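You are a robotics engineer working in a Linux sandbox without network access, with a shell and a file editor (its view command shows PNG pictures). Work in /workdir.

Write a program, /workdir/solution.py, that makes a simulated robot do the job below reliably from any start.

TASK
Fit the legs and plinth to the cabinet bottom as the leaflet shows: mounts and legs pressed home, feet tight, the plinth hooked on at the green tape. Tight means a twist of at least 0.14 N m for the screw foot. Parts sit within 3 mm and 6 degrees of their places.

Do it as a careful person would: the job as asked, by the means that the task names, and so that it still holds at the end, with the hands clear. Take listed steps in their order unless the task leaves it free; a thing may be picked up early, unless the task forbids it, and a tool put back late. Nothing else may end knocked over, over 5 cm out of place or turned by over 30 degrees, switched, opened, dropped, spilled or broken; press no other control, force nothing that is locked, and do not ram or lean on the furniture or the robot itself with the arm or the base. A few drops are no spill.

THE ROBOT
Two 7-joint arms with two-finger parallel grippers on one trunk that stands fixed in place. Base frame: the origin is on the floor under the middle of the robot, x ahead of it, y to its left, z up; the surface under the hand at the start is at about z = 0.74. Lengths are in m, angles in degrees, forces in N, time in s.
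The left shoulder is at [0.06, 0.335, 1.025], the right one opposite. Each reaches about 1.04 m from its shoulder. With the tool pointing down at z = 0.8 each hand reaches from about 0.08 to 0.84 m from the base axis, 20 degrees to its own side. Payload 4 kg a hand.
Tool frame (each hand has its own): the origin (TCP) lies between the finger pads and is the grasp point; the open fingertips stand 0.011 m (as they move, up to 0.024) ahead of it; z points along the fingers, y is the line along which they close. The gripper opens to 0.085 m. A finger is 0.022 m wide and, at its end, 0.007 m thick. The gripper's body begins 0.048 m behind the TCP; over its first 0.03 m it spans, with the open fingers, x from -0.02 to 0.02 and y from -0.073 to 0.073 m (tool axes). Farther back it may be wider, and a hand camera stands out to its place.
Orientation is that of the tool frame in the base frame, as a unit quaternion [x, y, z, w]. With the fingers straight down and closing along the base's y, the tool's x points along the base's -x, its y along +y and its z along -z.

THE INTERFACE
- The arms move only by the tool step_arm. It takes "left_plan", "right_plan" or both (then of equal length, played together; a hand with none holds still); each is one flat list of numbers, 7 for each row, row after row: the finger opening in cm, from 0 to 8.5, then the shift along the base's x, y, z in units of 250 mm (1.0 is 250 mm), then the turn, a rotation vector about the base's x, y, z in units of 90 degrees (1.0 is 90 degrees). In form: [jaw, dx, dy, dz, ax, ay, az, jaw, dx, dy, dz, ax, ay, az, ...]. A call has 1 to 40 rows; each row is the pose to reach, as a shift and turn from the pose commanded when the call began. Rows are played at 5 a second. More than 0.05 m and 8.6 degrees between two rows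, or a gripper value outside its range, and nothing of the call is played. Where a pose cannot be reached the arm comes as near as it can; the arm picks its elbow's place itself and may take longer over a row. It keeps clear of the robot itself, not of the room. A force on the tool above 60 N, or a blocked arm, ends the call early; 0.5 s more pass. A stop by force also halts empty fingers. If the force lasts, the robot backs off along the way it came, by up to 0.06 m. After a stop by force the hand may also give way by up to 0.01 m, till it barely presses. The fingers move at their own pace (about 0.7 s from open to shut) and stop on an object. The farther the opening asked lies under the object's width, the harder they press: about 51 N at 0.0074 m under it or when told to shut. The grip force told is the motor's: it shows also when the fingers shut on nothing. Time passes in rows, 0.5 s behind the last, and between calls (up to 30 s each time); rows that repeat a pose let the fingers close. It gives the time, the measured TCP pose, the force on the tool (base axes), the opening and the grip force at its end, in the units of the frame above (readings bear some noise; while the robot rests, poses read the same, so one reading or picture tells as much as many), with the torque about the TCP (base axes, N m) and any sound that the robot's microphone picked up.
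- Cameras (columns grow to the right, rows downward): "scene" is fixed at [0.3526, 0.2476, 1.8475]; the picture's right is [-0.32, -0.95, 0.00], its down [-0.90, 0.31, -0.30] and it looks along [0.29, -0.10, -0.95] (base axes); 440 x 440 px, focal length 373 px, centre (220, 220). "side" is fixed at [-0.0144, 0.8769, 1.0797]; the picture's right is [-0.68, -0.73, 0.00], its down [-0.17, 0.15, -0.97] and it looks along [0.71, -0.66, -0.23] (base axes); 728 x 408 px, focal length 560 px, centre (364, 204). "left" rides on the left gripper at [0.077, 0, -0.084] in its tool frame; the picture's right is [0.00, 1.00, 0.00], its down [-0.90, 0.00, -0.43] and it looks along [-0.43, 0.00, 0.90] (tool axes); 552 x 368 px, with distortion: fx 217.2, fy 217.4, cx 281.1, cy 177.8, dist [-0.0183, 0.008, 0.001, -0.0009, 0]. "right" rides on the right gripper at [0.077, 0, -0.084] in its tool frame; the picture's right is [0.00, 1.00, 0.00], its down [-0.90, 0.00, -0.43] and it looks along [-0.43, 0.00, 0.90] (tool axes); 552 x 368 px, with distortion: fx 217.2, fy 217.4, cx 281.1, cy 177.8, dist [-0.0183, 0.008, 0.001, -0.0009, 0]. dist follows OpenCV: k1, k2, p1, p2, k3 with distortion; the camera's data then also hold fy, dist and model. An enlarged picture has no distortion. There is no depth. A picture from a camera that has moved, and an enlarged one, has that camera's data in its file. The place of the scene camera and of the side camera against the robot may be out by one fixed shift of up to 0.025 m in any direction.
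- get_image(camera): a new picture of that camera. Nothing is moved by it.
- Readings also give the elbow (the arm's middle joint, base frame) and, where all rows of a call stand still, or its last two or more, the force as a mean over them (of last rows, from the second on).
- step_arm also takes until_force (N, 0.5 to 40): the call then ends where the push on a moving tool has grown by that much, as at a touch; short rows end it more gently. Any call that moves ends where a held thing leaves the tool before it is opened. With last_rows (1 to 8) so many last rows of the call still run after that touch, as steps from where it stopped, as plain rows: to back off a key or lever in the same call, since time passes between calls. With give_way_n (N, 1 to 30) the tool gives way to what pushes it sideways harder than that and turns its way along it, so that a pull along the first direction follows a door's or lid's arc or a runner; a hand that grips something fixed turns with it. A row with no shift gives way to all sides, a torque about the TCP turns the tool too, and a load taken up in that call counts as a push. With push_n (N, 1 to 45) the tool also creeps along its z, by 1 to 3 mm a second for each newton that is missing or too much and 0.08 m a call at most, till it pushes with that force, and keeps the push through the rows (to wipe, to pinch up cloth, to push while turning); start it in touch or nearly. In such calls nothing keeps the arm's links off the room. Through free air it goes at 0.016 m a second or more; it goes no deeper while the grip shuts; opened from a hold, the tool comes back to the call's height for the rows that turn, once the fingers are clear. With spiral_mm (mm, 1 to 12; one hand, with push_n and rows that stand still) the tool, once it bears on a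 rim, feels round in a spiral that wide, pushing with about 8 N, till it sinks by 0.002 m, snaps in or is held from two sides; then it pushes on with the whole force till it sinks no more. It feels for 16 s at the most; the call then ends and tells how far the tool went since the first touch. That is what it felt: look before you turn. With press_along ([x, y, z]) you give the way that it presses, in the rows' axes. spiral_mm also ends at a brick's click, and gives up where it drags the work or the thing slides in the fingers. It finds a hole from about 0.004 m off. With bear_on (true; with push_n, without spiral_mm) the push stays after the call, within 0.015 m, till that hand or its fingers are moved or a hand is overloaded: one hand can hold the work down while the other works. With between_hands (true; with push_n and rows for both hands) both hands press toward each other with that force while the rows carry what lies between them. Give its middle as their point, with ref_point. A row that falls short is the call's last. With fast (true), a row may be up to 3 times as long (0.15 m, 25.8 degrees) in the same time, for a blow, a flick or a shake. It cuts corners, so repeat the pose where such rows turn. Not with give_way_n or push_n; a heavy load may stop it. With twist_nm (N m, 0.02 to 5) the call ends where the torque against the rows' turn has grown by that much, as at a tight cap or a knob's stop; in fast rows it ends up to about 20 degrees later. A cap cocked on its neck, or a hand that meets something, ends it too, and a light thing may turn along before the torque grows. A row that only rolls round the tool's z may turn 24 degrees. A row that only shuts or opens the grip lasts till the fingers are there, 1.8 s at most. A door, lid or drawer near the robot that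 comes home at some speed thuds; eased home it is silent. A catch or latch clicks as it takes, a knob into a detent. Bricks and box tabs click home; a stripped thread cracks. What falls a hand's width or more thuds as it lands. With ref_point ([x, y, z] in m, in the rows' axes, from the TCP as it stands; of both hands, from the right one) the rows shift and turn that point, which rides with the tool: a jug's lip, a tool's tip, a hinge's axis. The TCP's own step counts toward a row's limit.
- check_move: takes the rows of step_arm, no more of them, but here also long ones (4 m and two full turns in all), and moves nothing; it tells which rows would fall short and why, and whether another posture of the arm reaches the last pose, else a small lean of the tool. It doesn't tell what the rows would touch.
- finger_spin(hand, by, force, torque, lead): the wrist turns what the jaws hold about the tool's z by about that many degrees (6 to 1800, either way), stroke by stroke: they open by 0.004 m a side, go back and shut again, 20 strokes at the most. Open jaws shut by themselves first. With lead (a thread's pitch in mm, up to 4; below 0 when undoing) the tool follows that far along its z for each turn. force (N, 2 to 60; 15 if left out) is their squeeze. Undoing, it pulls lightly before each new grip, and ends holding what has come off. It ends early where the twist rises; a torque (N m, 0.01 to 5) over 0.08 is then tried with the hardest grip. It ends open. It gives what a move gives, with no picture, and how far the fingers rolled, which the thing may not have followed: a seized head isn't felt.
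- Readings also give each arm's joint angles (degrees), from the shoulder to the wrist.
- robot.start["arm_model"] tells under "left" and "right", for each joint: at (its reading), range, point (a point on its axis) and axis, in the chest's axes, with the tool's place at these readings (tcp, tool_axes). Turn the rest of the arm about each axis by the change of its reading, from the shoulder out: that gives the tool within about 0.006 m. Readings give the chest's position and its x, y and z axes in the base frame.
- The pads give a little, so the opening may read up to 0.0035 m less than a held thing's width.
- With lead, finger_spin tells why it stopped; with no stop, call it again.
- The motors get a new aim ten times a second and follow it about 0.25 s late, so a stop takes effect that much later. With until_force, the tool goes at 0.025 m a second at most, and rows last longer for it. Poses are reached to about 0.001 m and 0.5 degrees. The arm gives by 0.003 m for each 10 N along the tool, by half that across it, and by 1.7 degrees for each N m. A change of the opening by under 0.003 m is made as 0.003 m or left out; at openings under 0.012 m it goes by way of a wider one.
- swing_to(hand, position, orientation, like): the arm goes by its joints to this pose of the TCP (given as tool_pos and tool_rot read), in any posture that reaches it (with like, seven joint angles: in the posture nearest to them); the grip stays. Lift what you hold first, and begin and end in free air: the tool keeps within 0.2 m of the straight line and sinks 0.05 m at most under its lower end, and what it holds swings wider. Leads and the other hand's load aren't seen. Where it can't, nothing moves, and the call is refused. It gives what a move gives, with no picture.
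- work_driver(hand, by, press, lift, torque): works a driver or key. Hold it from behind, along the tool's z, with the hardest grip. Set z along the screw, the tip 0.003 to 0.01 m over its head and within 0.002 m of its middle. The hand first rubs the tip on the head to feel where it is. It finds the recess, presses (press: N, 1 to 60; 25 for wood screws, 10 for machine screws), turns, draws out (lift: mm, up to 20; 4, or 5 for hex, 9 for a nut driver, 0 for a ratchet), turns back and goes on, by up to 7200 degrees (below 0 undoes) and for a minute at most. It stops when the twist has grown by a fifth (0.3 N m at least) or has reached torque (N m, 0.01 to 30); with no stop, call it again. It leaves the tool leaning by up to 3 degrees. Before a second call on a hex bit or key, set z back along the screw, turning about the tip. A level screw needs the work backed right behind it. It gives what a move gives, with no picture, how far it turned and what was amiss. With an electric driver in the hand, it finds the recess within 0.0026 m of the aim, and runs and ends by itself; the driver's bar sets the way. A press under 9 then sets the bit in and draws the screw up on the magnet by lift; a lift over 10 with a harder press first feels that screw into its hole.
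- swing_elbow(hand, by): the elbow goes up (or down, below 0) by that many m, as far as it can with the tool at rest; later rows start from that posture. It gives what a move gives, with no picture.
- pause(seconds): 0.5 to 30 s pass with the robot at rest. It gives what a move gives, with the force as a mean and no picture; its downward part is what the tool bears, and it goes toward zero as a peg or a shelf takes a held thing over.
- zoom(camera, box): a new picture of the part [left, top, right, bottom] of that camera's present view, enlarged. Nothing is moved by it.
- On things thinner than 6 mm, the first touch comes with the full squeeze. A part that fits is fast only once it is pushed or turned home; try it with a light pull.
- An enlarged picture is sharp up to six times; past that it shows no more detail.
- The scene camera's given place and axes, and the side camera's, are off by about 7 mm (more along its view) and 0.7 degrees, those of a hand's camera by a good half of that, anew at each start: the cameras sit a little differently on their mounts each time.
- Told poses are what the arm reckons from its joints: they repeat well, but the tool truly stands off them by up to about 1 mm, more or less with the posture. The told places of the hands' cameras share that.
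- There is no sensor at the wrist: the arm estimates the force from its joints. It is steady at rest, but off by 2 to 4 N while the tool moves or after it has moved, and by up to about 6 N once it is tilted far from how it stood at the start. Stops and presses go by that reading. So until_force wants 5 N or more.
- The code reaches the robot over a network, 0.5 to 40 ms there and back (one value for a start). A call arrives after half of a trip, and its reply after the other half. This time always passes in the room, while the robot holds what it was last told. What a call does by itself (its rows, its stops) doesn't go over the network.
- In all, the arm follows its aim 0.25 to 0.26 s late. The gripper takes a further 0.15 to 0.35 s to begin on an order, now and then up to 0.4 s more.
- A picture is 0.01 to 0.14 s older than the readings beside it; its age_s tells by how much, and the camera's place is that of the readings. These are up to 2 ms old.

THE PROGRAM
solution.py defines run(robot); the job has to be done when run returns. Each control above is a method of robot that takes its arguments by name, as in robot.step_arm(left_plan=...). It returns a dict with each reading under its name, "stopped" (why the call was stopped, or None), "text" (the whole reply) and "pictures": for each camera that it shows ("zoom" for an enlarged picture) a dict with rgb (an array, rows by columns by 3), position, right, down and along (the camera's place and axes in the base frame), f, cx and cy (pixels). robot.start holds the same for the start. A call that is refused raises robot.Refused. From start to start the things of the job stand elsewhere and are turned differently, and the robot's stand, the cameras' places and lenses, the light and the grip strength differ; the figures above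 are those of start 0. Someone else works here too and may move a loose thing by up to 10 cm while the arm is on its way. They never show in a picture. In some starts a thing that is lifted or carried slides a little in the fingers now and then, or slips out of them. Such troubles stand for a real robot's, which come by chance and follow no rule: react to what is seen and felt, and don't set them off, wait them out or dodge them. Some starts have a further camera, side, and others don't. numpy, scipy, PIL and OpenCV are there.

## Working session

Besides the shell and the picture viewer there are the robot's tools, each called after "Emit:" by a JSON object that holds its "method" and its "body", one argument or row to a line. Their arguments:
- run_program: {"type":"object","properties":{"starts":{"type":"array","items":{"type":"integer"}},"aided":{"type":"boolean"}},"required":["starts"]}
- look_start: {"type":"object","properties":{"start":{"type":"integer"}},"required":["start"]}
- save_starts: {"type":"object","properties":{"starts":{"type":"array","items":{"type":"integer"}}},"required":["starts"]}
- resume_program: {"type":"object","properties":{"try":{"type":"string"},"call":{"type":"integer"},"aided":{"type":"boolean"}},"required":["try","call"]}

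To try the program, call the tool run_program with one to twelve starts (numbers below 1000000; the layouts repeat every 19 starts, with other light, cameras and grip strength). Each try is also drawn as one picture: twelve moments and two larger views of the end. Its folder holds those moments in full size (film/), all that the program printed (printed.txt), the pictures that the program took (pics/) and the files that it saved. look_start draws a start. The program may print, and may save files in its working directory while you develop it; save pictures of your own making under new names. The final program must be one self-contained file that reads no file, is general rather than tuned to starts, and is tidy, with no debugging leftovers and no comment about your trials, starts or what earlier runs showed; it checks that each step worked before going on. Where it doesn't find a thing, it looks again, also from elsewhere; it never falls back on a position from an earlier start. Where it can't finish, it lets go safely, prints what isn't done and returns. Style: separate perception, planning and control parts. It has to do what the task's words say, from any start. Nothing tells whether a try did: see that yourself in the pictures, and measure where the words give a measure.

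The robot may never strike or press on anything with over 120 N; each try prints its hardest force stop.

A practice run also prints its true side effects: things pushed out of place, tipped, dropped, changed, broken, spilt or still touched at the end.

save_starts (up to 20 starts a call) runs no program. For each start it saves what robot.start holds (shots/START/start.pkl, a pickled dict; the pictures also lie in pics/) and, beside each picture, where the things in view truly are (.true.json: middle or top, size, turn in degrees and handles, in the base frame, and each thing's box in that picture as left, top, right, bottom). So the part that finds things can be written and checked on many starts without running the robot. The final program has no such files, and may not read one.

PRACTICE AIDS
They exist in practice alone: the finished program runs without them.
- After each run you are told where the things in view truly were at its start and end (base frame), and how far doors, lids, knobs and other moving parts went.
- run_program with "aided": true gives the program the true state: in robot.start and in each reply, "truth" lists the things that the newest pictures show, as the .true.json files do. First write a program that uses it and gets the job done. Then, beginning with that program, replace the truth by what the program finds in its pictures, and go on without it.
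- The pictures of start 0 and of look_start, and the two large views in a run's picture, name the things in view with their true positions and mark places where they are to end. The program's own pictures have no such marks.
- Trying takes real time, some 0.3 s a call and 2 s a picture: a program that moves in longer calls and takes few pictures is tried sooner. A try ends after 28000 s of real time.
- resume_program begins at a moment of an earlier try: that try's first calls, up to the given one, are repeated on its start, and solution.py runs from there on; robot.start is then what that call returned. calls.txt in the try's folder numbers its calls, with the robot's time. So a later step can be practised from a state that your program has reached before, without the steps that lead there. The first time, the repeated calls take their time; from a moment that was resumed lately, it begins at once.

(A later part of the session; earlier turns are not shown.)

```bash
cd /workdir; cat src/00_head.py src/10_geometry.py src/15_parts.py src/20_camera.py src/25_outline.py
```

```text
"""Fit mounts, legs, clips, feet and the plinth to the cabinet bottom, in the leaflet's order.

Layout of this file:
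    geometry     poses (4 x 4 matrices, base frame) and the shapes of parts and gripper
    perception   pictures -> camera calibration, panel, poses of loose and held parts
    planning     reach, clearance, choice of grasps, regrasps and paths
    control      one hand's moves, presses and turns
    job          the leaflet's steps, each checked before the next

Lengths are in metres, forces in newtons, angles in degrees unless a name says otherwise.
"""
import contextlib
import functools
import itertools
from dataclasses import dataclass

import cv2
import numpy as np
from scipy.ndimage import gaussian_filter1d
from scipy.optimize import least_squares
from scipy.spatial.transform import Rotation


class Trouble(Exception):
    """A step did not work out; the job may look again and retry it."""
# ======================================================================================
# Geometry
# ======================================================================================

X, Y, UP = np.eye(3)


def unit(v):
    v = np.asarray(v, float)
    return v / np.maximum(np.linalg.norm(v, axis=-1, keepdims=True), 1e-12)


def turn(axis, degrees):
    """Rotation matrix about an axis; an array of angles gives a stack of them."""
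    return Rotation.from_rotvec(np.radians(degrees)[..., None] * unit(axis)).as_matrix()


def frame(position=(0, 0, 0), rotation=np.eye(3)):
    position, rotation = np.asarray(position, float), np.asarray(rotation, float)
    pose = np.zeros(np.broadcast_shapes(position.shape[:-1], rotation.shape[:-2]) + (4, 4))
    pose[..., :3, :3], pose[..., :3, 3], pose[..., 3, 3] = rotation, position, 1
    return pose


def inverse(pose):
    back = np.swapaxes(pose[..., :3, :3], -1, -2)
    return frame(-(back @ pose[..., :3, 3:])[..., 0], back)


def apply(pose, points):
    """Points (n x 3) carried by a pose, or by each pose of a stack."""
    points = np.asarray(points, float)
    if points.ndim == 1:
        return pose[..., :3, :3] @ points + pose[..., :3, 3]
    return points @ np.swapaxes(pose[..., :3, :3], -1, -2) + pose[..., None, :3, 3]


def shifted(pose, shift):
    return frame(pose[..., :3, 3] + shift, pose[..., :3, :3])


def turned(pose, rotation, centre):
    """The pose turned about a point of the base frame."""
    return frame(centre - rotation @ centre, rotation) @ pose


def nudge(vector):
    """Pose from a shift and a rotation vector in radians."""
    return frame(vector[:3], Rotation.from_rotvec(vector[3:]).as_matrix())


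def rotation_vector(rotation):
    return Rotation.from_matrix(rotation).as_rotvec(degrees=True)


def angle_between(a, b):
    return np.degrees(np.arccos(np.clip(np.sum(unit(a) * unit(b), axis=-1), -1, 1)))


def offset(a, b):
    """Distance and angle between two poses."""
    return np.linalg.norm(a[:3, 3] - b[:3, 3]), np.linalg.norm(rotation_vector(a[:3, :3] @ b[:3, :3].T))


def alignment(a, b):
    """The least rotation that takes direction a to direction b."""
    return Rotation.align_vectors([b], [a])[0].as_matrix()


def heading(direction):
    return np.degrees(np.arctan2(direction[..., 1], direction[..., 0]))


def wrapped(degrees):
    return (degrees + 180) % 360 - 180


def blend(start, end, fractions):
    """Poses on the straight way from one pose to another."""
    fractions = np.asarray(fractions, float)[:, None]
    spin = rotation_vector(end[:3, :3] @ start[:3, :3].T)
    rotations = Rotation.from_rotvec(fractions * spin, degrees=True).as_matrix() @ start[:3, :3]
    return frame(start[:3, 3] + fractions * (end[:3, 3] - start[:3, 3]), rotations)


def circle(radius, z, count=48):
    angles = np.linspace(0, 2 * np.pi, count, endpoint=False)
    return np.column_stack([radius * np.cos(angles), radius * np.sin(angles), np.full(count, z)])


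def hull_of(points):
    """Indices of the corners of the convex hull of plane points, anticlockwise."""
    return cv2.convexHull(points.astype(np.float32), returnPoints=False)[:, 0]
class Cylinder:
    """An upright cylinder on the z axis, with its rims bevelled."""

    def __init__(self, radius, bottom, top, bevel=0.0):
        self.radius, self.bottom, self.top = radius, bottom, top
        self.vertices = np.vstack([circle(radius - bevel, bottom), circle(radius, bottom + bevel),
                                   circle(radius, top - bevel), circle(radius - bevel, top)])
        levels = np.linspace(bottom, top, int((top - bottom) / 0.015) + 2)
        self.skin = np.vstack([circle(radius, z, 12) for z in levels])

    def distance(self, points):
        side = np.hypot(points[..., 0], points[..., 1]) - self.radius
        end = np.maximum(self.bottom - points[..., 2], points[..., 2] - self.top)
        return np.hypot(np.maximum(side, 0), np.maximum(end, 0)) + np.minimum(np.maximum(side, end), 0)


class Box:
    """A box along the axes, from one corner to the opposite one."""

    def __init__(self, low, high, spacing=0.02):
        self.low, self.high = np.minimum(low, high), np.maximum(low, high)
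        self.vertices = np.array(list(itertools.product(*zip(self.low, self.high))))
        ticks = [np.linspace(a, b, int((b - a) / spacing) + 2) for a, b in zip(self.low, self.high)]
        grid = np.array(list(itertools.product(*ticks)))
        self.skin = grid[self.distance(grid) > -1e-9]

    def distance(self, points):
        beyond = np.maximum(self.low - points, points - self.high)
        return np.linalg.norm(np.maximum(beyond, 0), axis=-1) + np.minimum(beyond.max(axis=-1), 0)


class Level:
    """A level rectangle along the base's axes; span holds its least and greatest x and y."""

    def __init__(self, span, height):
        self.span, self.height = np.array(span), height

    def holds(self, points, border=0):
        return np.all((points[..., :2] > self.span[:, 0] + border) & (points[..., :2] < self.span[:, 1] - border), axis=-1)


@dataclass(frozen=True)
class Hold:
    """Where a part can be pinched: on a line parallel to its z axis, between two heights."""
    width: float
    heights: tuple
    stations: tuple
    spins: tuple = (0,)
    centre: float = 0.0


class Kind:
    """A kind of part. Its own z axis points up once it is fitted.

    rests are the rotations in which it can lie, those in which it is laid out first;
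    symmetries are the rotations about its middle that leave it as it is.
    """

    def __init__(self, name, count, solids, holds, rests, laid_out, symmetries, pieces=None):
        self.name, self.count, self.solids, self.holds = name, count, solids, holds
        self.rests, self.laid_out = rests, rests[:laid_out]
        self.pieces = pieces or [solid.vertices for solid in solids]
        self.vertices = np.vstack([solid.vertices for solid in solids])
        self.skin = np.vstack([solid.skin for solid in solids])
        self.middle = UP * (self.vertices[:, 2].min() + self.vertices[:, 2].max()) / 2
        self.symmetries = turned(np.eye(4), symmetries, self.middle)
        self.round = len(symmetries) > 2

    def distance(self, points):
        return np.min([solid.distance(points) for solid in self.solids], axis=0)

    def resting(self, rotation, spot):
        """The pose in which it lies so turned with its middle over a spot on a level surface."""
        middle, lowest = rotation @ self.middle, (self.vertices @ rotation[2]).min()
        return frame(spot - [middle[0], middle[1], lowest], rotation)


@dataclass(eq=False)
class Part:
    kind: Kind
    pose: np.ndarray
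    support: float = 1.0
    studied: bool = False

    @property
    def middle(self):
        return apply(self.pose, self.kind.middle)

    @property
    def vertices(self):
        return apply(self.pose, self.kind.vertices)

    def is_like(self, other):
        return self.kind is other.kind and np.linalg.norm(self.middle - other.middle) < 0.015


@dataclass
class Load:
    """A part in the fingers: its pose in the tool frame, its width there and where it was taken from."""
    kind: Kind
    grasp: np.ndarray
    width: float
    origin: np.ndarray


def tilts(*degrees):
    return [turn(Y, angle) for angle in degrees]


SPINS = turn(UP, np.arange(0, 360, 15))
MOUNT = Kind("mount", 4, [Cylinder(0.0075, -0.012, 0.001, 0.0015), Cylinder(0.029, 0, 0.005, 0.001),
                          Cylinder(0.0205, 0.004, 0.0275, 0.0007)],
             [Hold(0.041, (0.005, 0.0275), (0.012, 0.018)), Hold(0.058, (0, 0.005), (0.0025,))], tilts(0, 28, 110, 180), 2, SPINS)
LEG = Kind("leg", 4, [Cylinder(0.016, 0, 0.12, 0.0011)],
           [Hold(0.032, (0, 0.12), (0.06, 0.08, 0.095))], tilts(90, 0), 2, SPINS)
FOOT = Kind("foot", 4, [Cylinder(0.0205, 0, 0.022, 0.0007), Cylinder(0.0282, 0.021, 0.0327, 0.0007)],
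            [Hold(0.0564, (0.021, 0.033), (0.027,))], tilts(0, 70, 90, 180), 1, SPINS)
CLIP = Kind("clip", 2, [Cylinder(0.0204, 0, 0.0137), Box([0.018, -0.008, 0], [0.028, 0.008, 0.0137]),
                        Box([0.0265, -0.0139, 0], [0.04, 0.0139, 0.0137])],
            [Hold(0.0408, (0, 0.014), (0.009, 0.014), (-30, -15, 0, 15, 30)),
             Hold(0.0604, (0, 0.014), (0.009, 0.014), (90,), 0.0098)],
            [np.eye(3), turn(Y, 9.6) @ turn(X, 90)], 1, turn(X, np.array([0, 180])))
BOARD = Box([-0.13, -0.008, 0], [0.13, 0.008, 0.125])
HOOKS = [Box([x - 0.008, 0.008, 0.025], [x + 0.008, 0.018, 0.058]) for x in (-0.085, 0.085)]
PLINTH = Kind("plinth", 1, [BOARD, *HOOKS], [Hold(0.016, (0, 0.125), (0.105,), (0, 180))], [np.eye(3)], 1,
              np.eye(3)[None], pieces=[BOARD.vertices[BOARD.vertices[:, 2] > 0]])
KINDS = (MOUNT, LEG, CLIP, FOOT, PLINTH)

TABLE_HEIGHT = 0.74
WORK_AREA = Level([(0.3, 1.15), (-0.62, 0.98)], TABLE_HEIGHT)
PANEL = Box([-0.132, -0.22, -0.018], [0.132, 0.22, 0])
TABLE = Box([-2, -2, -0.1], [2, 2, -0.018], spacing=4)
PANEL_TOP = PANEL.vertices[PANEL.vertices[:, 2] == 0]
HOLES = np.array([[-0.085, -0.155, 0], [0.085, -0.155, 0], [-0.085, 0.155, 0], [0.085, 0.155, 0]])
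HOLE_RADIUS = 0.0077
RACK = Box([-0.162, -0.026, -0.016], [0.162, 0.026, 0])
RACK_PITCH = 0.086
PLINTH_STAND = Box([-0.1, -0.032, -0.006], [0.1, 0.032, 0.012])
LEAFLET, LEAFLET_LEAN = Box([0, -0.215, 0], [0.1, 0.215, 0.305]), 31
LEAFLET_FACE = LEAFLET.vertices[LEAFLET.vertices[:, 0] == 0]
SLOT = np.array([0.03325, 0, 0.0137])
TONGUE_OFFSET = 0.0165
THREAD_LENGTH, THREAD_PITCH, THREAD_TURNS = 0.0195, 0.003, 3

# Where each kind sits over its hole, how far above that it first meets what takes it, and at what height it is surely in.
SEATS = {MOUNT: frame(), LEG: frame(0.005 * UP), CLIP: frame(0.028 * UP, turn(UP, -90)), FOOT: frame(0.105 * UP),
         PLINTH: frame([-HOLES[0][0], -SLOT[0] - TONGUE_OFFSET, 0])}
ENTRY = {MOUNT: 0.012, LEG: 0.023, CLIP: 0.097, FOOT: 0.02, PLINTH: 0.017}
ENTERED = {MOUNT: 0.007, LEG: 0.0125, CLIP: 0.003, FOOT: 0.012, PLINTH: 0.005}


def fingertip(opening):
    """How far the fingertips stand ahead of the TCP at this opening."""
    return np.sqrt(0.0572 ** 2 - (opening / 2 - 0.006) ** 2) - 0.0329


def prism(section, half_width):
    """Corners of a (y, z) section drawn out along x."""
    return np.array([[x, y, z] for x in (-half_width, half_width) for y, z in section])


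def pad_pieces(opening):
    """The two finger pads with their rounded tips, in the tool frame."""
    tip, arc = fingertip(opening), np.linspace(0, np.pi / 2, 6)
    edge = [(0.006 + 0.0049 * np.cos(a), tip - 0.0049 * (1 - np.sin(a))) for a in arc] + [(0.0109, tip - 0.0375)]
    pad = np.array([[side * x, opening / 2 + y, z] for x, z in edge for side in (-1, 1) for y in (0.0001, 0.0066)])
    return [pad, pad * [1, -1, 1]]


def linkage_pieces(opening):
    """What carries the pads: their backs, the links and the palm, in the tool frame."""
    y, z = opening / 2, fingertip(opening)
    crank_y, crank_z = 0.062 + 0.11 * opening, -0.058 - 0.3 * opening
    back = prism([(y + 0.006, z - 0.006), (y + 0.014, z - 0.009), (y + 0.014, z - 0.04), (y + 0.006, z - 0.04)], 0.008)
    knuckle = prism([(y, z - 0.037), (y + 0.014, z - 0.036), (y + 0.032, z - 0.045), (y + 0.032, z - 0.056),
                     (y, z - 0.05)], 0.015)
    links = prism([(y - 0.001, z - 0.048), (y + 0.032, z - 0.054), (crank_y, crank_z), (crank_y, crank_z - 0.014),
                   (0.04, -0.1), (0.006, -0.088)], 0.02)
    palm = prism([(-0.02, -0.048), (0.02, -0.048), (0.04, -0.085), (0.04, -0.1), (-0.04, -0.1), (-0.04, -0.085)], 0.02)
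    return [piece * [1, side, 1] for piece in (back, knuckle, links) for side in (-1, 1)] + [palm]


def hand_spheres(opening):
    """Spheres (x, y, z, radius in the tool frame) that fill the gripper, its camera and the wrist."""
    y, z = opening / 2, fingertip(opening)
    half = [[x, y + 0.004, z - back, 0.005] for x in (-0.006, 0.006) for back in (0.005, 0.018, 0.031)]
    half += [[0, y + 0.008, z - back, 0.007] for back in (0.013, 0.03)]
    half += [[x, across, depth, 0.006] for x in (-0.014, 0.014) for across, depth in ((0.012, -0.054), (y + 0.005, z - 0.054))]
    half += [[0, y + 0.017, z - 0.051, 0.016], [0, 0.044 + 0.11 * opening, -0.066 - 0.3 * opening, 0.021],
             [0, 0.015, -0.07, 0.022], [0.055, 0.025, -0.158, 0.03]]
    middle = [[-0.042, 0, -0.097, 0.021], [0.082, 0, -0.098, 0.023], [0.055, 0, -0.115, 0.018], [0, 0, -0.1, 0.041]]
    middle += [[0, 0, depth, 0.048] for depth in (-0.14, -0.19, -0.25, -0.31)]
    return np.vstack([half, np.array(half) * [1, -1, 1, 1], middle])
# ======================================================================================
# Perception
# ======================================================================================

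CAMERA_IN_TOOL = frame([0.0771, 0, -0.0843], turn(Y, -25.5) @ turn(UP, 90))
WOOD, WHITE = np.array([150, 123, 90]), 227


def camera_pose(picture):
    axes = np.column_stack([picture["right"], picture["down"], picture["along"]])
    return frame(picture["position"], Rotation.from_matrix(axes).as_matrix())


def balanced(rgb, balance):
    """Colours after the gains for red, green and blue, with overexposed channels filled in."""
    colours, clipped = np.asarray(rgb, np.float32) * np.float32(balance), np.asarray(rgb) > 250
    brightest = np.maximum(colours.max(axis=2), np.float32(WHITE) * clipped.all(axis=2))
    return np.where(clipped, brightest[..., None], colours)


class View:
    """One undistorted picture together with the pose of the camera that took it, as told and as corrected."""

    def __init__(self, picture, told, correction=np.eye(4)):
        self.colours = cv2.GaussianBlur(np.asarray(picture["rgb"], np.float32), (0, 0), 0.7)
        self.height, self.width = self.colours.shape[:2]
        self.hidden = np.zeros((self.height, self.width), np.uint8)
        self.told, self.pose = told, told @ correction
        self.focal = float(picture["f"])
        self.centre = np.array([picture["cx"], picture["cy"]]) - 0.5

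    @property
    def eye(self):
        return self.pose[:3, 3]

    def project(self, points):
        local = (np.asarray(points) - self.eye) @ self.pose[:3, :3]
        return self.centre + self.focal * local[..., :2] / np.maximum(local[..., 2:], 1e-3)

    def on_level(self, pixels, z):
        """Where the rays through the pixels meet the level plane at height z."""
        flat = (np.asarray(pixels, float) - self.centre) / self.focal
        rays = np.concatenate([flat, np.ones_like(flat[..., :1])], axis=-1) @ self.pose[:3, :3].T
        return self.eye + rays * (z - self.eye[2]) / np.minimum(rays[..., 2:], -1e-3)

    def pixels_per_metre(self, point):
        return self.focal / max((point - self.eye) @ self.pose[:3, 2], 1e-3)

    def scale_on(self, z):
        """Pixels per metre in the picture's middle, for things at height z."""
        return self.pixels_per_metre(self.on_level([self.width / 2, self.height / 2], z))

    def over(self, level):
        """Mask of the pixels that show a level rectangle."""
        pixels = np.dstack(np.meshgrid(np.arange(0, self.width, 2), np.arange(0, self.height, 2)))
        inside = level.holds(self.on_level(pixels, level.height))
        return cv2.resize(inside.astype(np.uint8), (self.width, self.height), interpolation=cv2.INTER_NEAREST)

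    def contains(self, pixels, border=0):
        return np.all((pixels >= border) & (pixels <= np.array([self.width, self.height]) - 1 - border), axis=-1)

    def cover(self, pieces, pose):
        """Mask of the pixels that convex pieces at a pose cover."""
        mask = np.zeros_like(self.hidden)
        for points in (apply(pose, vertices) for vertices in pieces):
            points = points[(points - self.eye) @ self.pose[:3, 2] > 0.02]
            if len(points) > 2:
                pixels = np.clip(self.project(points), -20000, 20000)
                cv2.fillConvexPoly(mask, np.round(pixels[hull_of(pixels)] * 8).astype(np.int32), 1, shift=3)
        return mask

    def hide(self, pieces, pose, border=0.0015):
        """Rule out the pixels that these pieces cover, with a border (metres) round them."""
        size = 2 * int(min(border * self.pixels_per_metre(pose[:3, 3]), 15) + 3) + 1
        self.hidden |= cv2.dilate(self.cover(pieces, pose), cv2.getStructuringElement(cv2.MORPH_ELLIPSE, (size, size)))

    def shows(self, pixels):
        return self.contains(pixels, 4) & (self.sample(self.hidden, pixels) == 0)

    def sample(self, image, pixels):
        flat = pixels.reshape(-1, pixels.shape[-2], 2).astype(np.float32)
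        values = cv2.remap(image, flat[..., 0], flat[..., 1], cv2.INTER_LINEAR, borderMode=cv2.BORDER_REPLICATE)
        return values.reshape(pixels.shape[:-1] + image.shape[2:])


def hole_pixels(view, z):
    """Middles of the dark round spots of a hole's size that lie in a white surface at height z."""
    blue = np.ascontiguousarray(view.colours[..., 2])
    nearest = view.focal / max(view.eye[2] - z, 0.05)
    window = np.ones((int(2 * HOLE_RADIUS * nearest * 1.6) | 1,) * 2, np.uint8)
    ground = cv2.morphologyEx(blue, cv2.MORPH_CLOSE, window)
    count, labels, stats, _ = cv2.connectedComponentsWithStats((blue < 0.68 * ground).astype(np.uint8))
    found = []
    for label in np.nonzero(stats[:, 4] >= 10)[0]:
        left, top, wide, high, area = stats[label]
        if label == 0 or area < 0.55 * wide * high or max(wide, high) > len(window):
            continue
        middle = view.on_level([left + (wide - 1) / 2, top + (high - 1) / 2], z)
        rim = view.project(middle + circle(HOLE_RADIUS, 0))
        ring = view.project(middle + circle(2 * HOLE_RADIUS, 0))
        if not (view.contains(ring).all() and 0.6 < area / cv2.contourArea(rim.astype(np.float32)) < 1.5):
            continue
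        around = view.sample(view.colours, ring)
        white = np.median(around, axis=0)
        if white[2] < 0.68 * white[0] or white[2] < 90 or around[:, 2].min() < 0.75 * white[2]:
            continue
        rows, columns = np.nonzero(cv2.dilate((labels == label).astype(np.uint8), np.ones((5, 5), np.uint8)))
        weights = np.clip((0.85 - blue[rows, columns] / white[2]) / 0.3, 0, 1)
        found.append(np.average(np.column_stack([columns, rows]), axis=0, weights=weights))
    return np.array(found).reshape(-1, 2)


def colour_balance(picture):
    """Gains for red, green and blue that give the table's wood, the warmest thing in view, a standard colour."""
    view = View(picture, camera_pose(picture))
    colours = view.colours[view.over(WORK_AREA) > 0]
    return WOOD / np.median(colours[warmth(colours) > np.percentile(warmth(colours), 90) - 0.2], axis=0)


def match_holes(view, panel, reach):
    """(hole number, pixel) for the holes seen within reach of where the panel's pose puts them."""
    pixels = hole_pixels(view, panel[2, 3])
    if not len(pixels):
        return []
    misses = np.linalg.norm(apply(panel, HOLES)[:, None] - view.on_level(pixels, panel[2, 3]), axis=2)
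    return [(hole, pixels[row.argmin()]) for hole, row in enumerate(misses) if row.min() < reach]


def calibrate(views, panel, camera_spread, panel_spread, landmarks=()):
    """Correct a camera's pose on its mount, and the panel's pose, so that all seen holes agree.

    The spreads are how far each may be off: (shift, turn in degrees). Landmarks are pairs of
    points: where one should lie in the told camera's frame, and where the camera sees it.
    """
    sightings = [(view, hole, pixel) for view in views for hole, pixel in match_holes(view, panel, 0.06)]
    if len(sightings) < 3:
        raise Trouble("the panel's holes are not seen")
    spread = np.array([camera_spread[0]] * 3 + [np.radians(camera_spread[1])] * 3
                      + [panel_spread[0]] * 3 + [np.radians(panel_spread[1])])

    def poses(x):
        return nudge(x[:6]), panel @ nudge([*x[6:9], 0, 0, x[9]])

    def misses(scaled):
        correction, moved = poses(scaled * spread)
        errors = []
        for view, hole, pixel in sightings:
            local = apply(inverse(view.told @ correction) @ moved, HOLES[hole])
            errors.append(local[:2] - local[2] * (pixel - view.centre) / view.focal)
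        near = [apply(correction, seen) - due for due, seen in landmarks]
        return np.concatenate([np.ravel(errors) / 0.0005, np.ravel(near) / 0.0001, scaled])

    solution = least_squares(misses, np.zeros(10), loss="soft_l1", f_scale=2.0)
    return poses(solution.x * spread)
def ramp(value, low, high):
    return np.clip((value - low) / (high - low), 0, 1)


def warmth(colour):
    return np.log((colour[..., 0] + 6) / (colour[..., 2] + 6))


def greyness(colour):
    """How much a colour is that of the dark grey parts, from 0 to 1."""
    green = np.log((colour[..., 1] + 6) / (colour[..., ::2].mean(axis=-1) + 6))
    return (ramp(warmth(colour), 0.42, 0.2) * ramp(warmth(colour), -0.55, -0.38)
            * ramp(colour.mean(axis=-1), 175, 145) * ramp(green, 0.22, 0.12))


def blueness(colour):
    return ramp(warmth(colour), -0.25, -0.5)


def grey_edge(inside, outside):
    """How much two colours are those of a grey part and of the warmer wood or the whiter panel behind it."""
    warmer, light = warmth(outside) - warmth(inside), outside.mean(axis=-1)
    whiter = ramp(light + 250 * warmer, 90, 125) * ramp(light / (inside.mean(axis=-1) + 6) + 2 * warmer, 1.3, 1.7)
    return greyness(inside) * np.maximum(ramp(warmer, 0.12, 0.35), whiter)


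def blue_edge(inside, outside):
    return ramp(warmth(inside), -0.1, -0.35) * ramp(warmth(outside) - warmth(inside), 0.15, 0.45) * (1 - blueness(outside))


def bright_edge(inside, outside):
    return ramp(inside[..., 2], 100, 150) * ramp(inside[..., 2] / (outside[..., 2] + 6), 1.1, 1.35)


def outline(view, pieces, pose, count=140):
    """Points on the silhouette of convex pieces (own frame), with outward normals in the picture."""
    hulls = []
    for vertices in pieces:
        pixels = view.project(apply(pose, vertices))
        order = hull_of(pixels)
        step = np.roll(pixels[order], -1, axis=0) - pixels[order]
        hulls.append((vertices[order], pixels[order], step, unit(step[:, ::-1] * [1, -1])))
    spacing = sum(np.linalg.norm(hull[2], axis=1).sum() for hull in hulls) / count
    points, normals = [], []
    for index, (corners, _, step, normal) in enumerate(hulls):
        lengths = np.concatenate([[0], np.cumsum(np.linalg.norm(step, axis=1))])
        stations = np.interp(np.arange(spacing / 2, lengths[-1], spacing), lengths, np.arange(len(lengths)))
        side = np.minimum(stations.astype(int), len(step) - 1)
        own = corners[side] + (stations - side)[:, None] * (np.roll(corners, -1, axis=0) - corners)[side]
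        pixels, free = view.project(apply(pose, own)), np.ones(len(own), bool)
        for other, (_, starts, _, outward) in enumerate(hulls):
            if other != index:
                free &= (pixels @ outward.T - np.sum(starts * outward, axis=1)).max(axis=1) > 1.0
        points.append(own[free])
        normals.append(normal[side][free])
    return np.vstack(points), np.vstack(normals)


def find_edges(view, pixels, normals, reach, edge_test):
    """For each pixel, how far along its normal the best edge lies, and how clear that edge is."""
    offsets = np.arange(-reach - 5, reach + 6)
    profile = view.sample(view.colours, pixels[:, None] + offsets[:, None] * normals[:, None])
    inside = (profile[:, :-10] + profile[:, 1:-9] + profile[:, 2:-8]) / 3
    outside = (profile[:, 10:] + profile[:, 9:-1] + profile[:, 8:-2]) / 3
    change = np.linalg.norm(profile[:, 7:-3] - profile[:, 3:-7], axis=2)
    clarity = edge_test(inside, outside) * ramp(change, 3, 18)
    best = np.argmax(clarity * np.sqrt(change) * (1 - 0.5 * (offsets[5:-5] / reach) ** 2), axis=1)
    rows = np.arange(len(pixels))
    window = profile[rows[:, None], best[:, None] + np.arange(1, 10)]
    slope = np.einsum("nkc,nc->nk", np.diff(window, axis=1), unit(outside[rows, best] - inside[rows, best]))
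    weight = np.maximum(slope - 0.25 * slope.max(axis=1, keepdims=True), 0) + 1e-9
    return offsets[5:-5][best] + weight @ np.arange(-3.5, 4) / weight.sum(axis=1), clarity[rows, best]


@dataclass
class Fit:
    pose: np.ndarray
    support: float
    seen: float


def fit_outline(views, pieces, edge_test, pose, spread, reach, axes=np.eye(3)):
    """Move a shape until its silhouette lies on the edges in the pictures.

    spread tells how far the pose may be off: three shifts and three turns (degrees) in the
    given axes, about the shape's middle. Edges are first sought within reach (metres).
    support is the share of the unhidden outline that lies on an edge, seen the unhidden share.
    """
    spread = np.concatenate([spread[:3], np.radians(spread[3:])]) + 1e-6
    basis = np.kron(np.eye(2), axes)
    stiffness = basis @ np.diag(1 / spread ** 2) @ basis.T
    middle = np.vstack(pieces).mean(axis=0)
    travelled, support, seen = np.zeros(6), 0.0, 0.0
    for share in (1, 1, 0.6, 0.6, 0.35, 0.35, 0.2, 0.1, 0.05):
        normal_matrix, pull = stiffness.copy(), -stiffness @ travelled
        centre, tally = apply(pose, middle), np.zeros(3)
        for view in views:
            own, normals = outline(view, pieces, pose)
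            points, scale = apply(pose, own), view.pixels_per_metre(centre)
            pixels = view.project(points)
            usable = view.shows(pixels)
            tally += [0, usable.sum(), len(usable)]
            if usable.sum() < 5:
                continue
            points, pixels, normals = points[usable], pixels[usable], normals[usable]
            span = int(np.clip(share * reach * scale, 3, 70))
            offsets, clarity = find_edges(view, pixels, normals, span, edge_test)
            gradient = np.column_stack([np.sum((view.project(points + 1e-5 * axis) - pixels) * normals, axis=1) / 1e-5
                                        for axis in np.eye(3)])
            jacobian = np.hstack([gradient, np.cross(points - centre, gradient)])
            weights = clarity / (1 + (offsets / (0.35 * span)) ** 2) ** (1 if share > 0.5 else 2) / (1 + 0.05 * span) ** 2
            normal_matrix += jacobian.T @ (jacobian * weights[:, None])
            pull += jacobian.T @ (weights * offsets)
            tally[0] += np.sum((clarity > 0.25) & (abs(offsets) < max(1.5, 0.0006 * scale)))
        step = np.linalg.solve(normal_matrix, pull)
        travelled += step
        pose = shifted(turned(pose, nudge(step)[:3, :3], centre), step[:3])
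        support, seen = tally[0] / max(tally[1], 1), tally[1] / max(tally[2], 1)
    return Fit(pose, support, seen)


def fingertip_landmarks(view, opening):
    """The two fingertips as landmarks for calibrate; the picture must show them against the panel."""
    tool = view.told @ inverse(CAMERA_IN_TOOL)
    pose = tool
    for reach, border in ((0.012, 0.0), (0.002, 0.0005)):
        view.hidden[:] = 0
        view.hide(linkage_pieces(opening), pose, border)
        fit = fit_outline([view], pad_pieces(opening), grey_edge, pose, [0.006] * 3 + [0.3] * 3, reach)
        pose = fit.pose
    if fit.support < 0.7:
        return []
    tips = np.array([[0, side * opening / 2, fingertip(opening) - 0.005] for side in (-1, 1)])
    return list(zip(apply(inverse(CAMERA_IN_TOOL), tips), apply(inverse(view.pose) @ pose, tips)))
```

```bash
cd /workdir; cat src/30_finding.py src/35_bench.py
```

```text
COLOUR = {MOUNT: greyness, LEG: greyness, FOOT: greyness, CLIP: blueness}
EDGE = {MOUNT: grey_edge, LEG: grey_edge, FOOT: grey_edge, CLIP: blue_edge, PLINTH: bright_edge}


def stitch(pictures, scale):
    """One large picture from a whole view (the first) and enlarged parts of it, with their exposure evened out."""
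    whole = pictures[0]
    height, width = np.shape(whole["rgb"])[:2]
    large = dict(whole, f=whole["f"] * scale, cx=whole["cx"] * scale, cy=whole["cy"] * scale)
    canvas = None
    for picture in pictures:
        ratio = large["f"] / picture["f"]
        shift = [large[key] - 0.5 - ratio * (picture[key] - 0.5) for key in ("cx", "cy")]
        source = np.dstack([picture["rgb"], np.ones(np.shape(picture["rgb"])[:2])]).astype(np.float32)
        layer = cv2.warpAffine(source, np.column_stack([ratio * np.eye(2), shift]), (width * scale, height * scale))
        inside = layer[..., 3] > 0.3
        colours = layer[inside][:, :3] / layer[inside][:, 3:]
        if canvas is None:
            canvas = layer[..., :3].copy()
        canvas[inside] = colours * canvas[inside].mean(axis=0, dtype=float) / colours.mean(axis=0, dtype=float)
    return dict(large, rgb=canvas)


def hide_parts(view, parts, border=0.002):
    for part in parts:
        view.hide([solid.vertices for solid in part.kind.solids], part.pose, border)


def screens(part, view, target):
    """Whether a part stands between the camera and a target part."""
    rays = view.eye + np.linspace(0, 1, 60)[:, None, None] * (apply(target.pose, target.kind.skin) - view.eye)
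    return part.kind.distance(apply(inverse(part.pose), rays)).min() < 0.004


def hide_others(view, parts, target, border):
    """Rule out the parts that screen a target or could be mistaken for it."""
    hide_parts(view, [part for part in parts if EDGE[part.kind] is EDGE[target.kind] or screens(part, view, target)], border)


def disc(radius):
    return cv2.getStructuringElement(cv2.MORPH_ELLIPSE, (2 * int(radius) + 1,) * 2)


def patches(mask, opening, least_area):
    """Outlines of the patches of a mask that are wider than twice the opening and large enough (pixels)."""
    mask = cv2.morphologyEx(mask.astype(np.uint8), cv2.MORPH_OPEN, disc(opening))
    contours = cv2.findContours(mask, cv2.RETR_EXTERNAL, cv2.CHAIN_APPROX_SIMPLE)[0]
    return [contour[:, 0] for contour in contours if cv2.contourArea(contour) > least_area]


def rectangle(view, patch, z):
    """(pose with x along its longer side, length, width) of the least rectangle round a patch at height z."""
    corners = cv2.boxPoints(cv2.minAreaRect(view.on_level(patch, z)[:, :2].astype(np.float32)))
    across, along = sorted([corners[1] - corners[0], corners[2] - corners[1]], key=np.linalg.norm)
    return frame([*corners.mean(axis=0), z], turn(UP, heading(along))), np.linalg.norm(along), np.linalg.norm(across)


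def is_green(colour):
    return (colour[..., 1] > 1.25 * colour[..., 0]) & (colour[..., 1] > 1.1 * colour[..., 2])


def tape_share(view, panel):
    """How much of the strip between the two front holes of a panel at this pose is green."""
    strip = [[x, HOLES[0][1] + y, 0] for x in np.linspace(-0.045, 0.045, 19) for y in np.linspace(-0.02, 0.02, 9)]
    return np.mean(is_green(view.sample(view.colours, view.project(apply(panel, strip)))))


def find_panel(view, z, known=()):
    """Pose of the panel's top at height z, with the green tape on its -y side. Known poses are tried as well."""
    whiteness, scale = cv2.blur(view.colours.min(axis=2), (3, 3)), view.scale_on(z)
    white, starts = np.percentile(whiteness, 98.5), list(known)
    tape = cv2.dilate((is_green(view.colours) & (view.colours[..., 1] > 0.55 * white)).astype(np.uint8), disc(0.006 * scale))
    for share in (0.6, 0.7, 0.8, 0.88, 0.95):
        for patch in patches((whiteness > share * white) | tape, 0.008 * scale, 0.04 * scale ** 2):
            pose, length, width = rectangle(view, patch, z)
            if np.allclose([width, length], 2 * PANEL.high[:2], rtol=0.1):
                starts += [pose @ frame(rotation=turn(UP, angle)) for angle in (90, -90)]
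    fits = [fit_outline([view], [PANEL_TOP], bright_edge, pose, [0.01, 0.01, 0.01, 0, 0, 3], 0.012)
            for pose in starts if tape_share(view, pose) > 0.05]
    best = max(fits, key=lambda fit: fit.support, default=None)
    if best is None or best.support < 0.5:
        raise Trouble("the panel is not seen")
    return frame(view.on_level(view.project(best.pose[:3, 3]), z), best.pose[:3, :3])


def panel_white(view, panel):
    return np.median(view.sample(view.colours, view.project(apply(panel, circle(0.1, 0)))))


def find_table(view, panel):
    """The table top that the panel lies on, as far as the arms can reach: it ends where a line shows hardly any of it."""
    top, ticks, limits = panel[2, 3] + PANEL.low[2], [np.arange(*span, 0.004) for span in WORK_AREA.span], []
    pixels = view.project(np.stack(np.meshgrid(*ticks, top, indexing="ij"), axis=-1)[:, :, 0])
    colours, shown = view.sample(view.colours, pixels), view.contains(pixels)
    wood = shown & (warmth(colours) > 0.3) & (colours[..., 0] > 1.08 * colours[..., 1])
    red = colours[..., 0] / np.median(colours[wood][:, 0])
    covered = wood & (red > 0.72) | shown & (red > 0.95)
    for axis, places in enumerate(ticks):
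        beyond = places[covered.sum(axis=1 - axis) < 0.15 * shown.sum(axis=1 - axis)]
        limits.append((max([places[0], *beyond[beyond < panel[axis, 3]]]), min([places[-1], *beyond[beyond > panel[axis, 3]]])))
    return Level(limits, top)


def ground_under(point, panel):
    """Height of the panel or the table under a point."""
    on_panel = np.all(abs(apply(inverse(panel), point)[:2]) < PANEL.high[:2])
    return panel[2, 3] + (0 if on_panel else PANEL.low[2])


def headings(kind, rest):
    """The turns about the upright in which a part lying in this way looks different."""
    if kind.round and abs(rest[2, 2]) > 0.99:
        return [0]
    return {LEG: range(0, 180, 12), CLIP: range(0, 360, 15)}.get(kind, range(0, 360, 30))


def match(view, kind, pose, offsets=np.zeros(2)):
    """How well the picture suits a part at a pose, shifted by pixels: (its colour within, its edge round it)."""
    points, normals = outline(view, kind.pieces, pose, 60)
    pixels, gap = view.project(apply(pose, points)) + offsets, 0.0025 * view.pixels_per_metre(pose[:3, 3]) * normals
    inside, outside, shown = view.sample(view.colours, pixels - gap), view.sample(view.colours, pixels + gap), view.shows(pixels)
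    colour = COLOUR[kind](inside)
    edge = np.maximum(colour * (1 - 0.7 * COLOUR[kind](outside)), EDGE[kind](inside, outside))
    return np.where(shown, colour, 1).mean(axis=-1), np.where(shown, edge, 0.4).mean(axis=-1)


def guesses(view, seed, kind, rest, panel):
    """(score, pose) of the part lying in one way over the seed pixel, for each heading, best first."""
    spot = view.on_level(seed, panel[2, 3])
    spot[2] = ground_under(spot, panel)
    steps = np.linspace(-1, 1, 25) * view.pixels_per_metre(spot) * (0.048 if kind is LEG else 0.03)
    grid, found = np.stack(np.meshgrid(steps, steps), axis=-1).reshape(-1, 1, 2), []
    for yaw in headings(kind, rest):
        pose = kind.resting(turn(UP, yaw) @ rest, spot)
        centre = apply(pose, np.vstack(kind.pieces).mean(axis=0))
        pose = shifted(pose, view.on_level(seed, centre[2]) - centre)
        points, normals = outline(view, kind.pieces, pose, 60)
        offsets = grid[np.mean(np.sum((view.project(apply(pose, points)) + grid - seed) * normals, axis=2) > 0, axis=1) > 0.75]
        if len(offsets):
            scores = match(view, kind, pose, offsets)[1]
            moved = view.on_level(seed + offsets[scores.argmax(), 0], centre[2]) - view.on_level(seed, centre[2])
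            found.append((scores.max(), shifted(pose, moved)))
    return sorted(found, key=lambda guess: -guess[0])


def fit_resting(views, kind, pose, reach):
    """Fit a part that lies on a level surface: it may be shifted and turned about the upright."""
    return fit_outline(views, kind.pieces, EDGE[kind], pose, [0.01, 0.01, 0.002 if kind is MOUNT else 0.0005, 0, 0, 10], reach)


def looks_plain(view, centre):
    """Whether the brightness is even round a point, as on a foot's disc and not on a mount's rim and hollow."""
    pixels = view.project(centre + np.vstack([circle(radius, 0) for radius in np.linspace(0.004, 0.018, 6)]))
    shown = view.shows(pixels)
    if shown.sum() < 30:
        return True
    values, basis = view.sample(view.colours, pixels).mean(axis=1)[shown], np.column_stack([pixels, shown])[shown]
    rest = values - basis @ np.linalg.lstsq(basis, values, rcond=None)[0]
    return np.mean(abs(rest)) < 0.032 * np.median(values)


def identify(view, seed, choices, panel):
    """The part that best explains the picture at the seed pixel, or None. choices: (kind, rest) pairs."""
    tries = [(score, kind, pose) for kind, rest in choices
             for score, pose in guesses(view, seed, kind, rest, panel)[:2]]
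    top = max((score for score, _, _ in tries), default=0)
    best, best_score = None, 0.6
    for score, kind, pose in tries:
        if score < max(0.4, 0.75 * top):
            continue
        fit = fit_resting([view], kind, pose, 0.006)
        score = fit.support * min(1, fit.seen / (0.75 if kind is LEG else 0.45)) * (1.05 if fit.pose[2, 2] > 0.99 else 1)
        if kind in (MOUNT, FOOT) and fit.pose[2, 2] > 0.8:
            score *= 1 if looks_plain(view, apply(fit.pose, kind.middle + 0.008 * UP)) == (kind is FOOT) else 0.65
        if score > best_score:
            best, best_score = Part(kind, fit.pose, score + 0.2 * fit.seen), score
    return best


def find_parts(view, area, choices, panel):
    """All parts of one colour in an area of the picture; each is then hidden in the view."""
    likeness, scale = COLOUR[choices[0][0]](view.colours), view.scale_on(panel[2, 3])
    mask = cv2.morphologyEx((likeness > 0.5).astype(np.uint8), cv2.MORPH_CLOSE, disc(0.002 * scale)) & area
    if choices[0][0] is CLIP:
        mask = cv2.morphologyEx(mask, cv2.MORPH_CLOSE, disc(0.018 * scale))
    depth = cv2.distanceTransform(mask & (view.hidden == 0), cv2.DIST_L2, 3) / scale
    depth[depth > 0.045] = 0
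    found = []
    for _ in range(40):
        row, column = np.unravel_index(depth.argmax(), depth.shape)
        if depth[row, column] < (0.009 if choices[0][0].round else 0.005):
            break
        part = identify(view, np.array([column, row], float), choices, panel)
        cv2.circle(depth, (int(column), int(row)), int(max(0.025, 1.5 * depth[row, column]) * scale), 0, -1)
        if part:
            found.append(part)
            hide_parts(view, [part], 0)
            depth[view.hidden > 0] = 0
    return found


def find_rack(view, mounts):
    """Pose of the top of the rack, from its row of mounts and empty holes; None if there is none."""
    places = np.array([mount.pose[:3, 3] for mount in mounts]).reshape(-1, 3)
    yaws, best, best_score = np.arange(0, 360, 1.0), None, 0.5
    for place, first in itertools.product(places, (0, 1)):
        holes = place + (np.arange(4) - first)[:, None] * RACK_PITCH * turn(UP, yaws)[:, None, :, 0]
        hole, wood = (view.sample(view.colours, view.project(holes[:, :, None] + circle(radius, 0, 12)))[..., 0]
                      for radius in (0.003, 0.015))
        nearest = np.linalg.norm((holes[:, :, None] - places)[..., :2], axis=-1).min(axis=-1)
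        scores = np.minimum(hole.mean(axis=-1) / (np.percentile(wood, 25, axis=-1) + 1), nearest / 0.015)
        scores = np.where(scores.max(axis=1) < 0.75, scores.mean(axis=1), 1)
        if scores.min() < best_score:
            best_score = scores.min()
            best = frame(holes[scores.argmin()].mean(axis=0), turn(UP, yaws[scores.argmin()]))
    return best


def find_plinth(view, area, panel):
    """The plinth in its stand, from its bright top edge; its hooks face the panel. None if not seen."""
    scale, white = view.scale_on(panel[2, 3]), panel_white(view, panel)
    bottom = panel[2, 3] + PANEL.low[2] - PLINTH_STAND.low[2]
    bright = (view.colours[..., 0] > 0.85 * white) & (view.colours[..., 2] > 0.68 * white) & (view.hidden == 0)
    best = None
    for patch in patches(bright & (cv2.dilate(area, disc(0.08 * scale)) > 0), 0.003 * scale, 0.002 * scale ** 2):
        top, length, _ = rectangle(view, patch, bottom + BOARD.high[2])
        if 0.2 < length < 0.33:
            fit = fit_resting([view], PLINTH, shifted(top, -BOARD.high[2] * UP), 0.02)
            if fit.support > (best.support if best else 0.6):
                facing = (panel[:3, 3] - fit.pose[:3, 3]) @ fit.pose[:3, 1] > 0
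                best = Part(PLINTH, fit.pose @ frame(rotation=turn(UP, 0 if facing else 180)), fit.support)
    return best


def find_leaflet(view, panel):
    """Pose of the leaflet, which leans back on its stand, from the lower edge of its pale face; None if not seen."""
    scale, table = view.scale_on(panel[2, 3]), panel[2, 3] + PANEL.low[2]
    pale = (abs(warmth(view.colours)) < 0.33) & (view.colours.mean(axis=2) > 0.45 * panel_white(view, panel))
    pale = cv2.morphologyEx(pale.astype(np.uint8), cv2.MORPH_CLOSE, disc(0.003 * scale))
    pale &= view.over(WORK_AREA) & (1 - cv2.dilate(view.cover([PANEL.vertices], panel), disc(0.006 * scale)))
    fits = []
    for patch in patches(pale, 0.003 * scale, 0.03 * scale ** 2):
        points = view.on_level(patch, table)[:, :2].astype(np.float32)
        corners = cv2.approxPolyDP(points[hull_of(points)], 0.01, True)[:, 0]
        left, right = max(zip(corners, np.roll(corners, -1, axis=0)), key=lambda edge: edge[0][1] - edge[1][1])
        across = unit(left - right) * LEAFLET.high[1]
        for middle in (left - across, right + across):
            pose = frame([*middle, table], turn(UP, heading(across) - 90) @ turn(Y, LEAFLET_LEAN))
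            fits.append(fit_outline([view], [LEAFLET_FACE], bright_edge, pose, [0.01, 0.01, 0.01, 0, 0, 3], 0.02))
    best = max(fits, key=lambda fit: fit.support, default=None)
    return best.pose if best and best.support > 0.3 else None


def seam_clarity(view, pose):
    """How far a dark ring stands out of the noise where the thread of a leg at this pose would end."""
    radius, length = LEG.solids[0].radius, LEG.solids[0].top
    depths = np.arange(0.005, 0.034, 0.0001)
    rim = turn(UP, heading(apply(inverse(pose), view.eye)) + np.linspace(-65, 65, 60)) @ (radius * X)
    pixels = view.project(apply(pose, rim[:, None] + (length - depths)[:, None] * UP))
    usable = view.shows(pixels).all(axis=1)
    if usable.sum() < 20:
        return 0.0
    values = np.log(view.sample(view.colours, pixels[usable]).mean(axis=2) + 5).mean(axis=0)
    dips = gaussian_filter1d(values, 10) - gaussian_filter1d(values, 1.5)
    near = abs(depths - THREAD_LENGTH) < 0.002
    return dips[near].max() / (dips[~near][10:-10].std() + 3e-4)


def reversed_leg(pose):
    return pose @ turned(np.eye(4), turn(X, 180), LEG.middle)


def refind(view, part, panel):
    """The part as it lies at or close by its known place, turned as little as may be; None if it is not there."""
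    kind = part.kind
    fit = fit_resting([view], kind, part.pose, 0.008)
    if kind is PLINTH:
        return Part(kind, fit.pose, fit.support) if fit.support > 0.6 and fit.seen > 0.15 else None
    rests = [rest for rest in kind.rests if abs(angle_between(rest[:, 2], UP) - angle_between(part.pose[:3, 2], UP)) < 35]
    found = identify(view, view.project(part.middle), [(kind, rest) for rest in rests or kind.rests], panel)
    unmoved = Part(kind, fit.pose, fit.support + 0.2 * fit.seen)
    if fit.support > 0.4 and fit.seen > 0.3 and match(view, kind, fit.pose)[0] > 0.7:
        found = found if found and found.support > unmoved.support + 0.05 else unmoved
    if found and kind.round:
        axis = found.pose[:3, 2] * (np.sign(found.pose[:3, 2] @ part.pose[:3, 2]) if kind is LEG else 1)
        rotation = alignment(part.pose[:3, 2], axis) @ part.pose[:3, :3]
        found.pose = frame(found.middle - rotation @ kind.middle, rotation)
    return found


def find_seated(view, kind, seat):
    """The pose of a part on its seat or a little above it, a clip's in any turn; None if it is not seen there."""
    if kind is PLINTH:
        starts, spread = [np.eye(4)], [0.005, 0.003, 0.003, 0, 0, 2]
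    elif kind is CLIP:
        starts, spread = frame(rotation=turn(UP, np.arange(0, 360, 20))), [0.001, 0.001, 0.001, 0, 0, 10]
    else:
        starts, spread = frame([0 * UP, 0.009 * UP]), [0.001, 0.001, 0.004, 0, 0, 0]
    best = max((fit_outline([view], kind.pieces, EDGE[kind], seat @ start, spread, 0.008) for start in starts),
               key=lambda fit: fit.support)
    if best.support < 0.55 or best.seen < 0.25 or kind is CLIP and not view.shows(view.project(apply(best.pose, [SLOT]))).all():
        return None
    return frame([*(best.pose if kind is PLINTH else seat)[:2, 3], max(best.pose[2, 3], seat[2, 3])], best.pose[:3, :3])


def find_held(view, kind, grasp):
    """A held part's pose in the tool frame, starting from where it is believed to be; None if it is not seen."""
    tool, best = view.told @ inverse(CAMERA_IN_TOOL), None
    for pitch, play, reach in ((0, 0.05, 0.003), (0, 6, 0.015), (-15, 6, 0.015), (15, 6, 0.015), (-35, 6, 0.015), (35, 6, 0.015)):
        start = tool @ turned(grasp, turn(Y, pitch), 0.01 * UP)
        spread = [0.004, 0.0005, 0.004, 0.2, play, 3 if kind is CLIP else 0.2]
        fit = fit_outline([view], kind.pieces, EDGE[kind], start, spread, reach, tool[:3, :3])
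        if fit.seen > 0.1 and fit.support > (best.support + 0.1 if best else 0.55):
            best = fit
        if best and best.support > 0.85:
            break
    return inverse(tool) @ best.pose if best else None
class Bench:
    """What is known of the table: the panel, the parts fitted to it, the loose parts and the fixtures."""

    def __init__(self, panel):
        self.panel = panel
        self.fitted = {}
        self.loose = []
        self.doubts = []
        self.table = self.rack = self.stand = self.leaflet = None

    def seat(self, kind, hole):
        return self.panel @ frame(HOLES[hole]) @ SEATS[kind]

    def record(self, kind, hole, pose=None):
        """Note a part as being on the panel: on its seat, or at the pose where it was measured."""
        self.fitted[kind, hole] = inverse(self.panel) @ (self.seat(kind, hole) if pose is None else pose)

    def part_at(self, kind, hole):
        return Part(kind, self.panel @ self.fitted[kind, hole])

    @contextlib.contextmanager
    def loosened(self, kind, hole):
        """Count a fitted part as loose for a while, so that it can be gripped."""
        part = self.part_at(kind, hole)
        del self.fitted[kind, hole]
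        self.loose.append(part)
        try:
            yield part
        finally:
            self.loose = [other for other in self.loose if other is not part]
            self.record(kind, hole, part.pose)

    def parts(self, without=None, but_hole=None):
        """All known parts, save one loose part or those at one hole."""
        fitted = [self.part_at(kind, hole) for kind, hole in self.fitted if hole != but_hole or kind is PLINTH]
        return [part for part in self.loose if part is not without] + fitted

    def surfaces(self):
        return [(TABLE, self.panel), (PANEL, self.panel)]

    def things(self, without=None, but_hole=None):
        """(solid, pose) of all that stands on the table or the panel, save one loose part or those at one hole."""
        solids = [(solid, part.pose) for part in self.parts(without, but_hole) for solid in part.kind.solids]
        fixtures = (RACK, self.rack), (PLINTH_STAND, self.stand), (LEAFLET, self.leaflet)
        return solids + [(solid, pose) for solid, pose in fixtures if pose is not None]

    def doubted(self, part):
        """Whether a part lies at a place where a close look has shown none."""
        return any(np.linalg.norm(part.middle - place) < 0.02 for place in self.doubts)

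    def missing(self, *kinds):
        return sum(kind.count for kind in kinds) - sum(part.kind in kinds and not self.doubted(part) for part in self.parts())

    def station(self, hole):
        """Points round a hole, and round the top of what stands in it."""
        top = max([0] + [self.part_at(*place).vertices[:, 2].max() - self.panel[2, 3] for place in self.fitted if place[1] == hole])
        return apply(self.panel, HOLES[hole] + np.vstack([circle(0.018, top, 12), circle(0.02, 0, 4)]))

    def hide_known(self, view):
        hide_parts(view, self.parts())
        if self.leaflet is not None:
            view.hide([LEAFLET_FACE], self.leaflet)

    def survey(self, view):
        """Find the panel and everything loose afresh in a view of the whole table.

        A part that was known and is now seen nowhere is taken to lie hidden where it was.
        """
        panel = find_panel(view, self.panel[2, 3], [self.panel])
        earlier, self.panel, self.loose = self.loose, panel, []
        self.table = find_table(view, panel)
        self.leaflet = find_leaflet(view, panel) if self.leaflet is None else self.leaflet
        self.hide_known(view)
        plinth = find_plinth(view, view.over(self.table), panel) if self.missing(PLINTH) else None
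        if plinth:
            self.loose.append(plinth)
            self.stand = plinth.pose
            view.hide([BOARD.vertices], plinth.pose, 0)
        self.gather(view, earlier)
        rack = find_rack(view, [part for part in self.loose if part.kind is MOUNT])
        self.rack = self.rack if rack is None else rack
        for part in earlier:
            if self.missing(part.kind) and all(np.linalg.norm(part.middle - new.middle) > 0.03 for new in self.loose):
                self.loose.append(part)

    def gather(self, view, earlier=()):
        """Add the missing small parts that a view shows, trying first the ways in which parts are laid out."""
        area = view.over(self.table)
        view.hidden |= 1 - cv2.erode(area, disc(2))
        for family, ways in itertools.product(((CLIP,), (MOUNT, LEG, FOOT)), ("laid_out", "rests")):
            choices = [(kind, rest) for kind in family if self.missing(kind) for rest in getattr(kind, ways)]
            hidden = view.hidden.copy()
            found = find_parts(view, area, choices, self.panel) if choices else []
            view.hidden = hidden
            for part in sorted(found, key=lambda part: (not any(map(part.is_like, earlier)), -part.support)):
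                if self.missing(part.kind):
                    self.loose.append(part)
                    hide_parts(view, [part], 0)

    def sight(self, view, hole):
        """Shift the panel to where a close view shows one hole or what stands in it; False if that is not seen."""
        pieces = [apply(self.fitted[kind, hole], piece) for kind in (MOUNT, LEG, FOOT) if (kind, hole) in self.fitted
                  for piece in kind.pieces]
        if pieces:
            clips = [self.part_at(CLIP, hole)] if (CLIP, hole) in self.fitted else []
            hide_others(view, self.parts(but_hole=hole) + clips, Part(LEG, self.seat(LEG, hole)), 0.002)
            fit = fit_outline([view], pieces, grey_edge, self.panel, [0.005, 0.005, 0, 0, 0, 0], 0.008)
            seen = fit.pose if fit.support > 0.6 and fit.seen > 0.2 else None
        else:
            pixel = dict(match_holes(view, self.panel, 0.02)).get(hole)
            seen = None if pixel is None else shifted(
                self.panel, view.on_level(pixel, self.panel[2, 3]) - apply(self.panel, HOLES[hole]))
        if seen is not None:
            self.panel = seen
        return seen is not None
```

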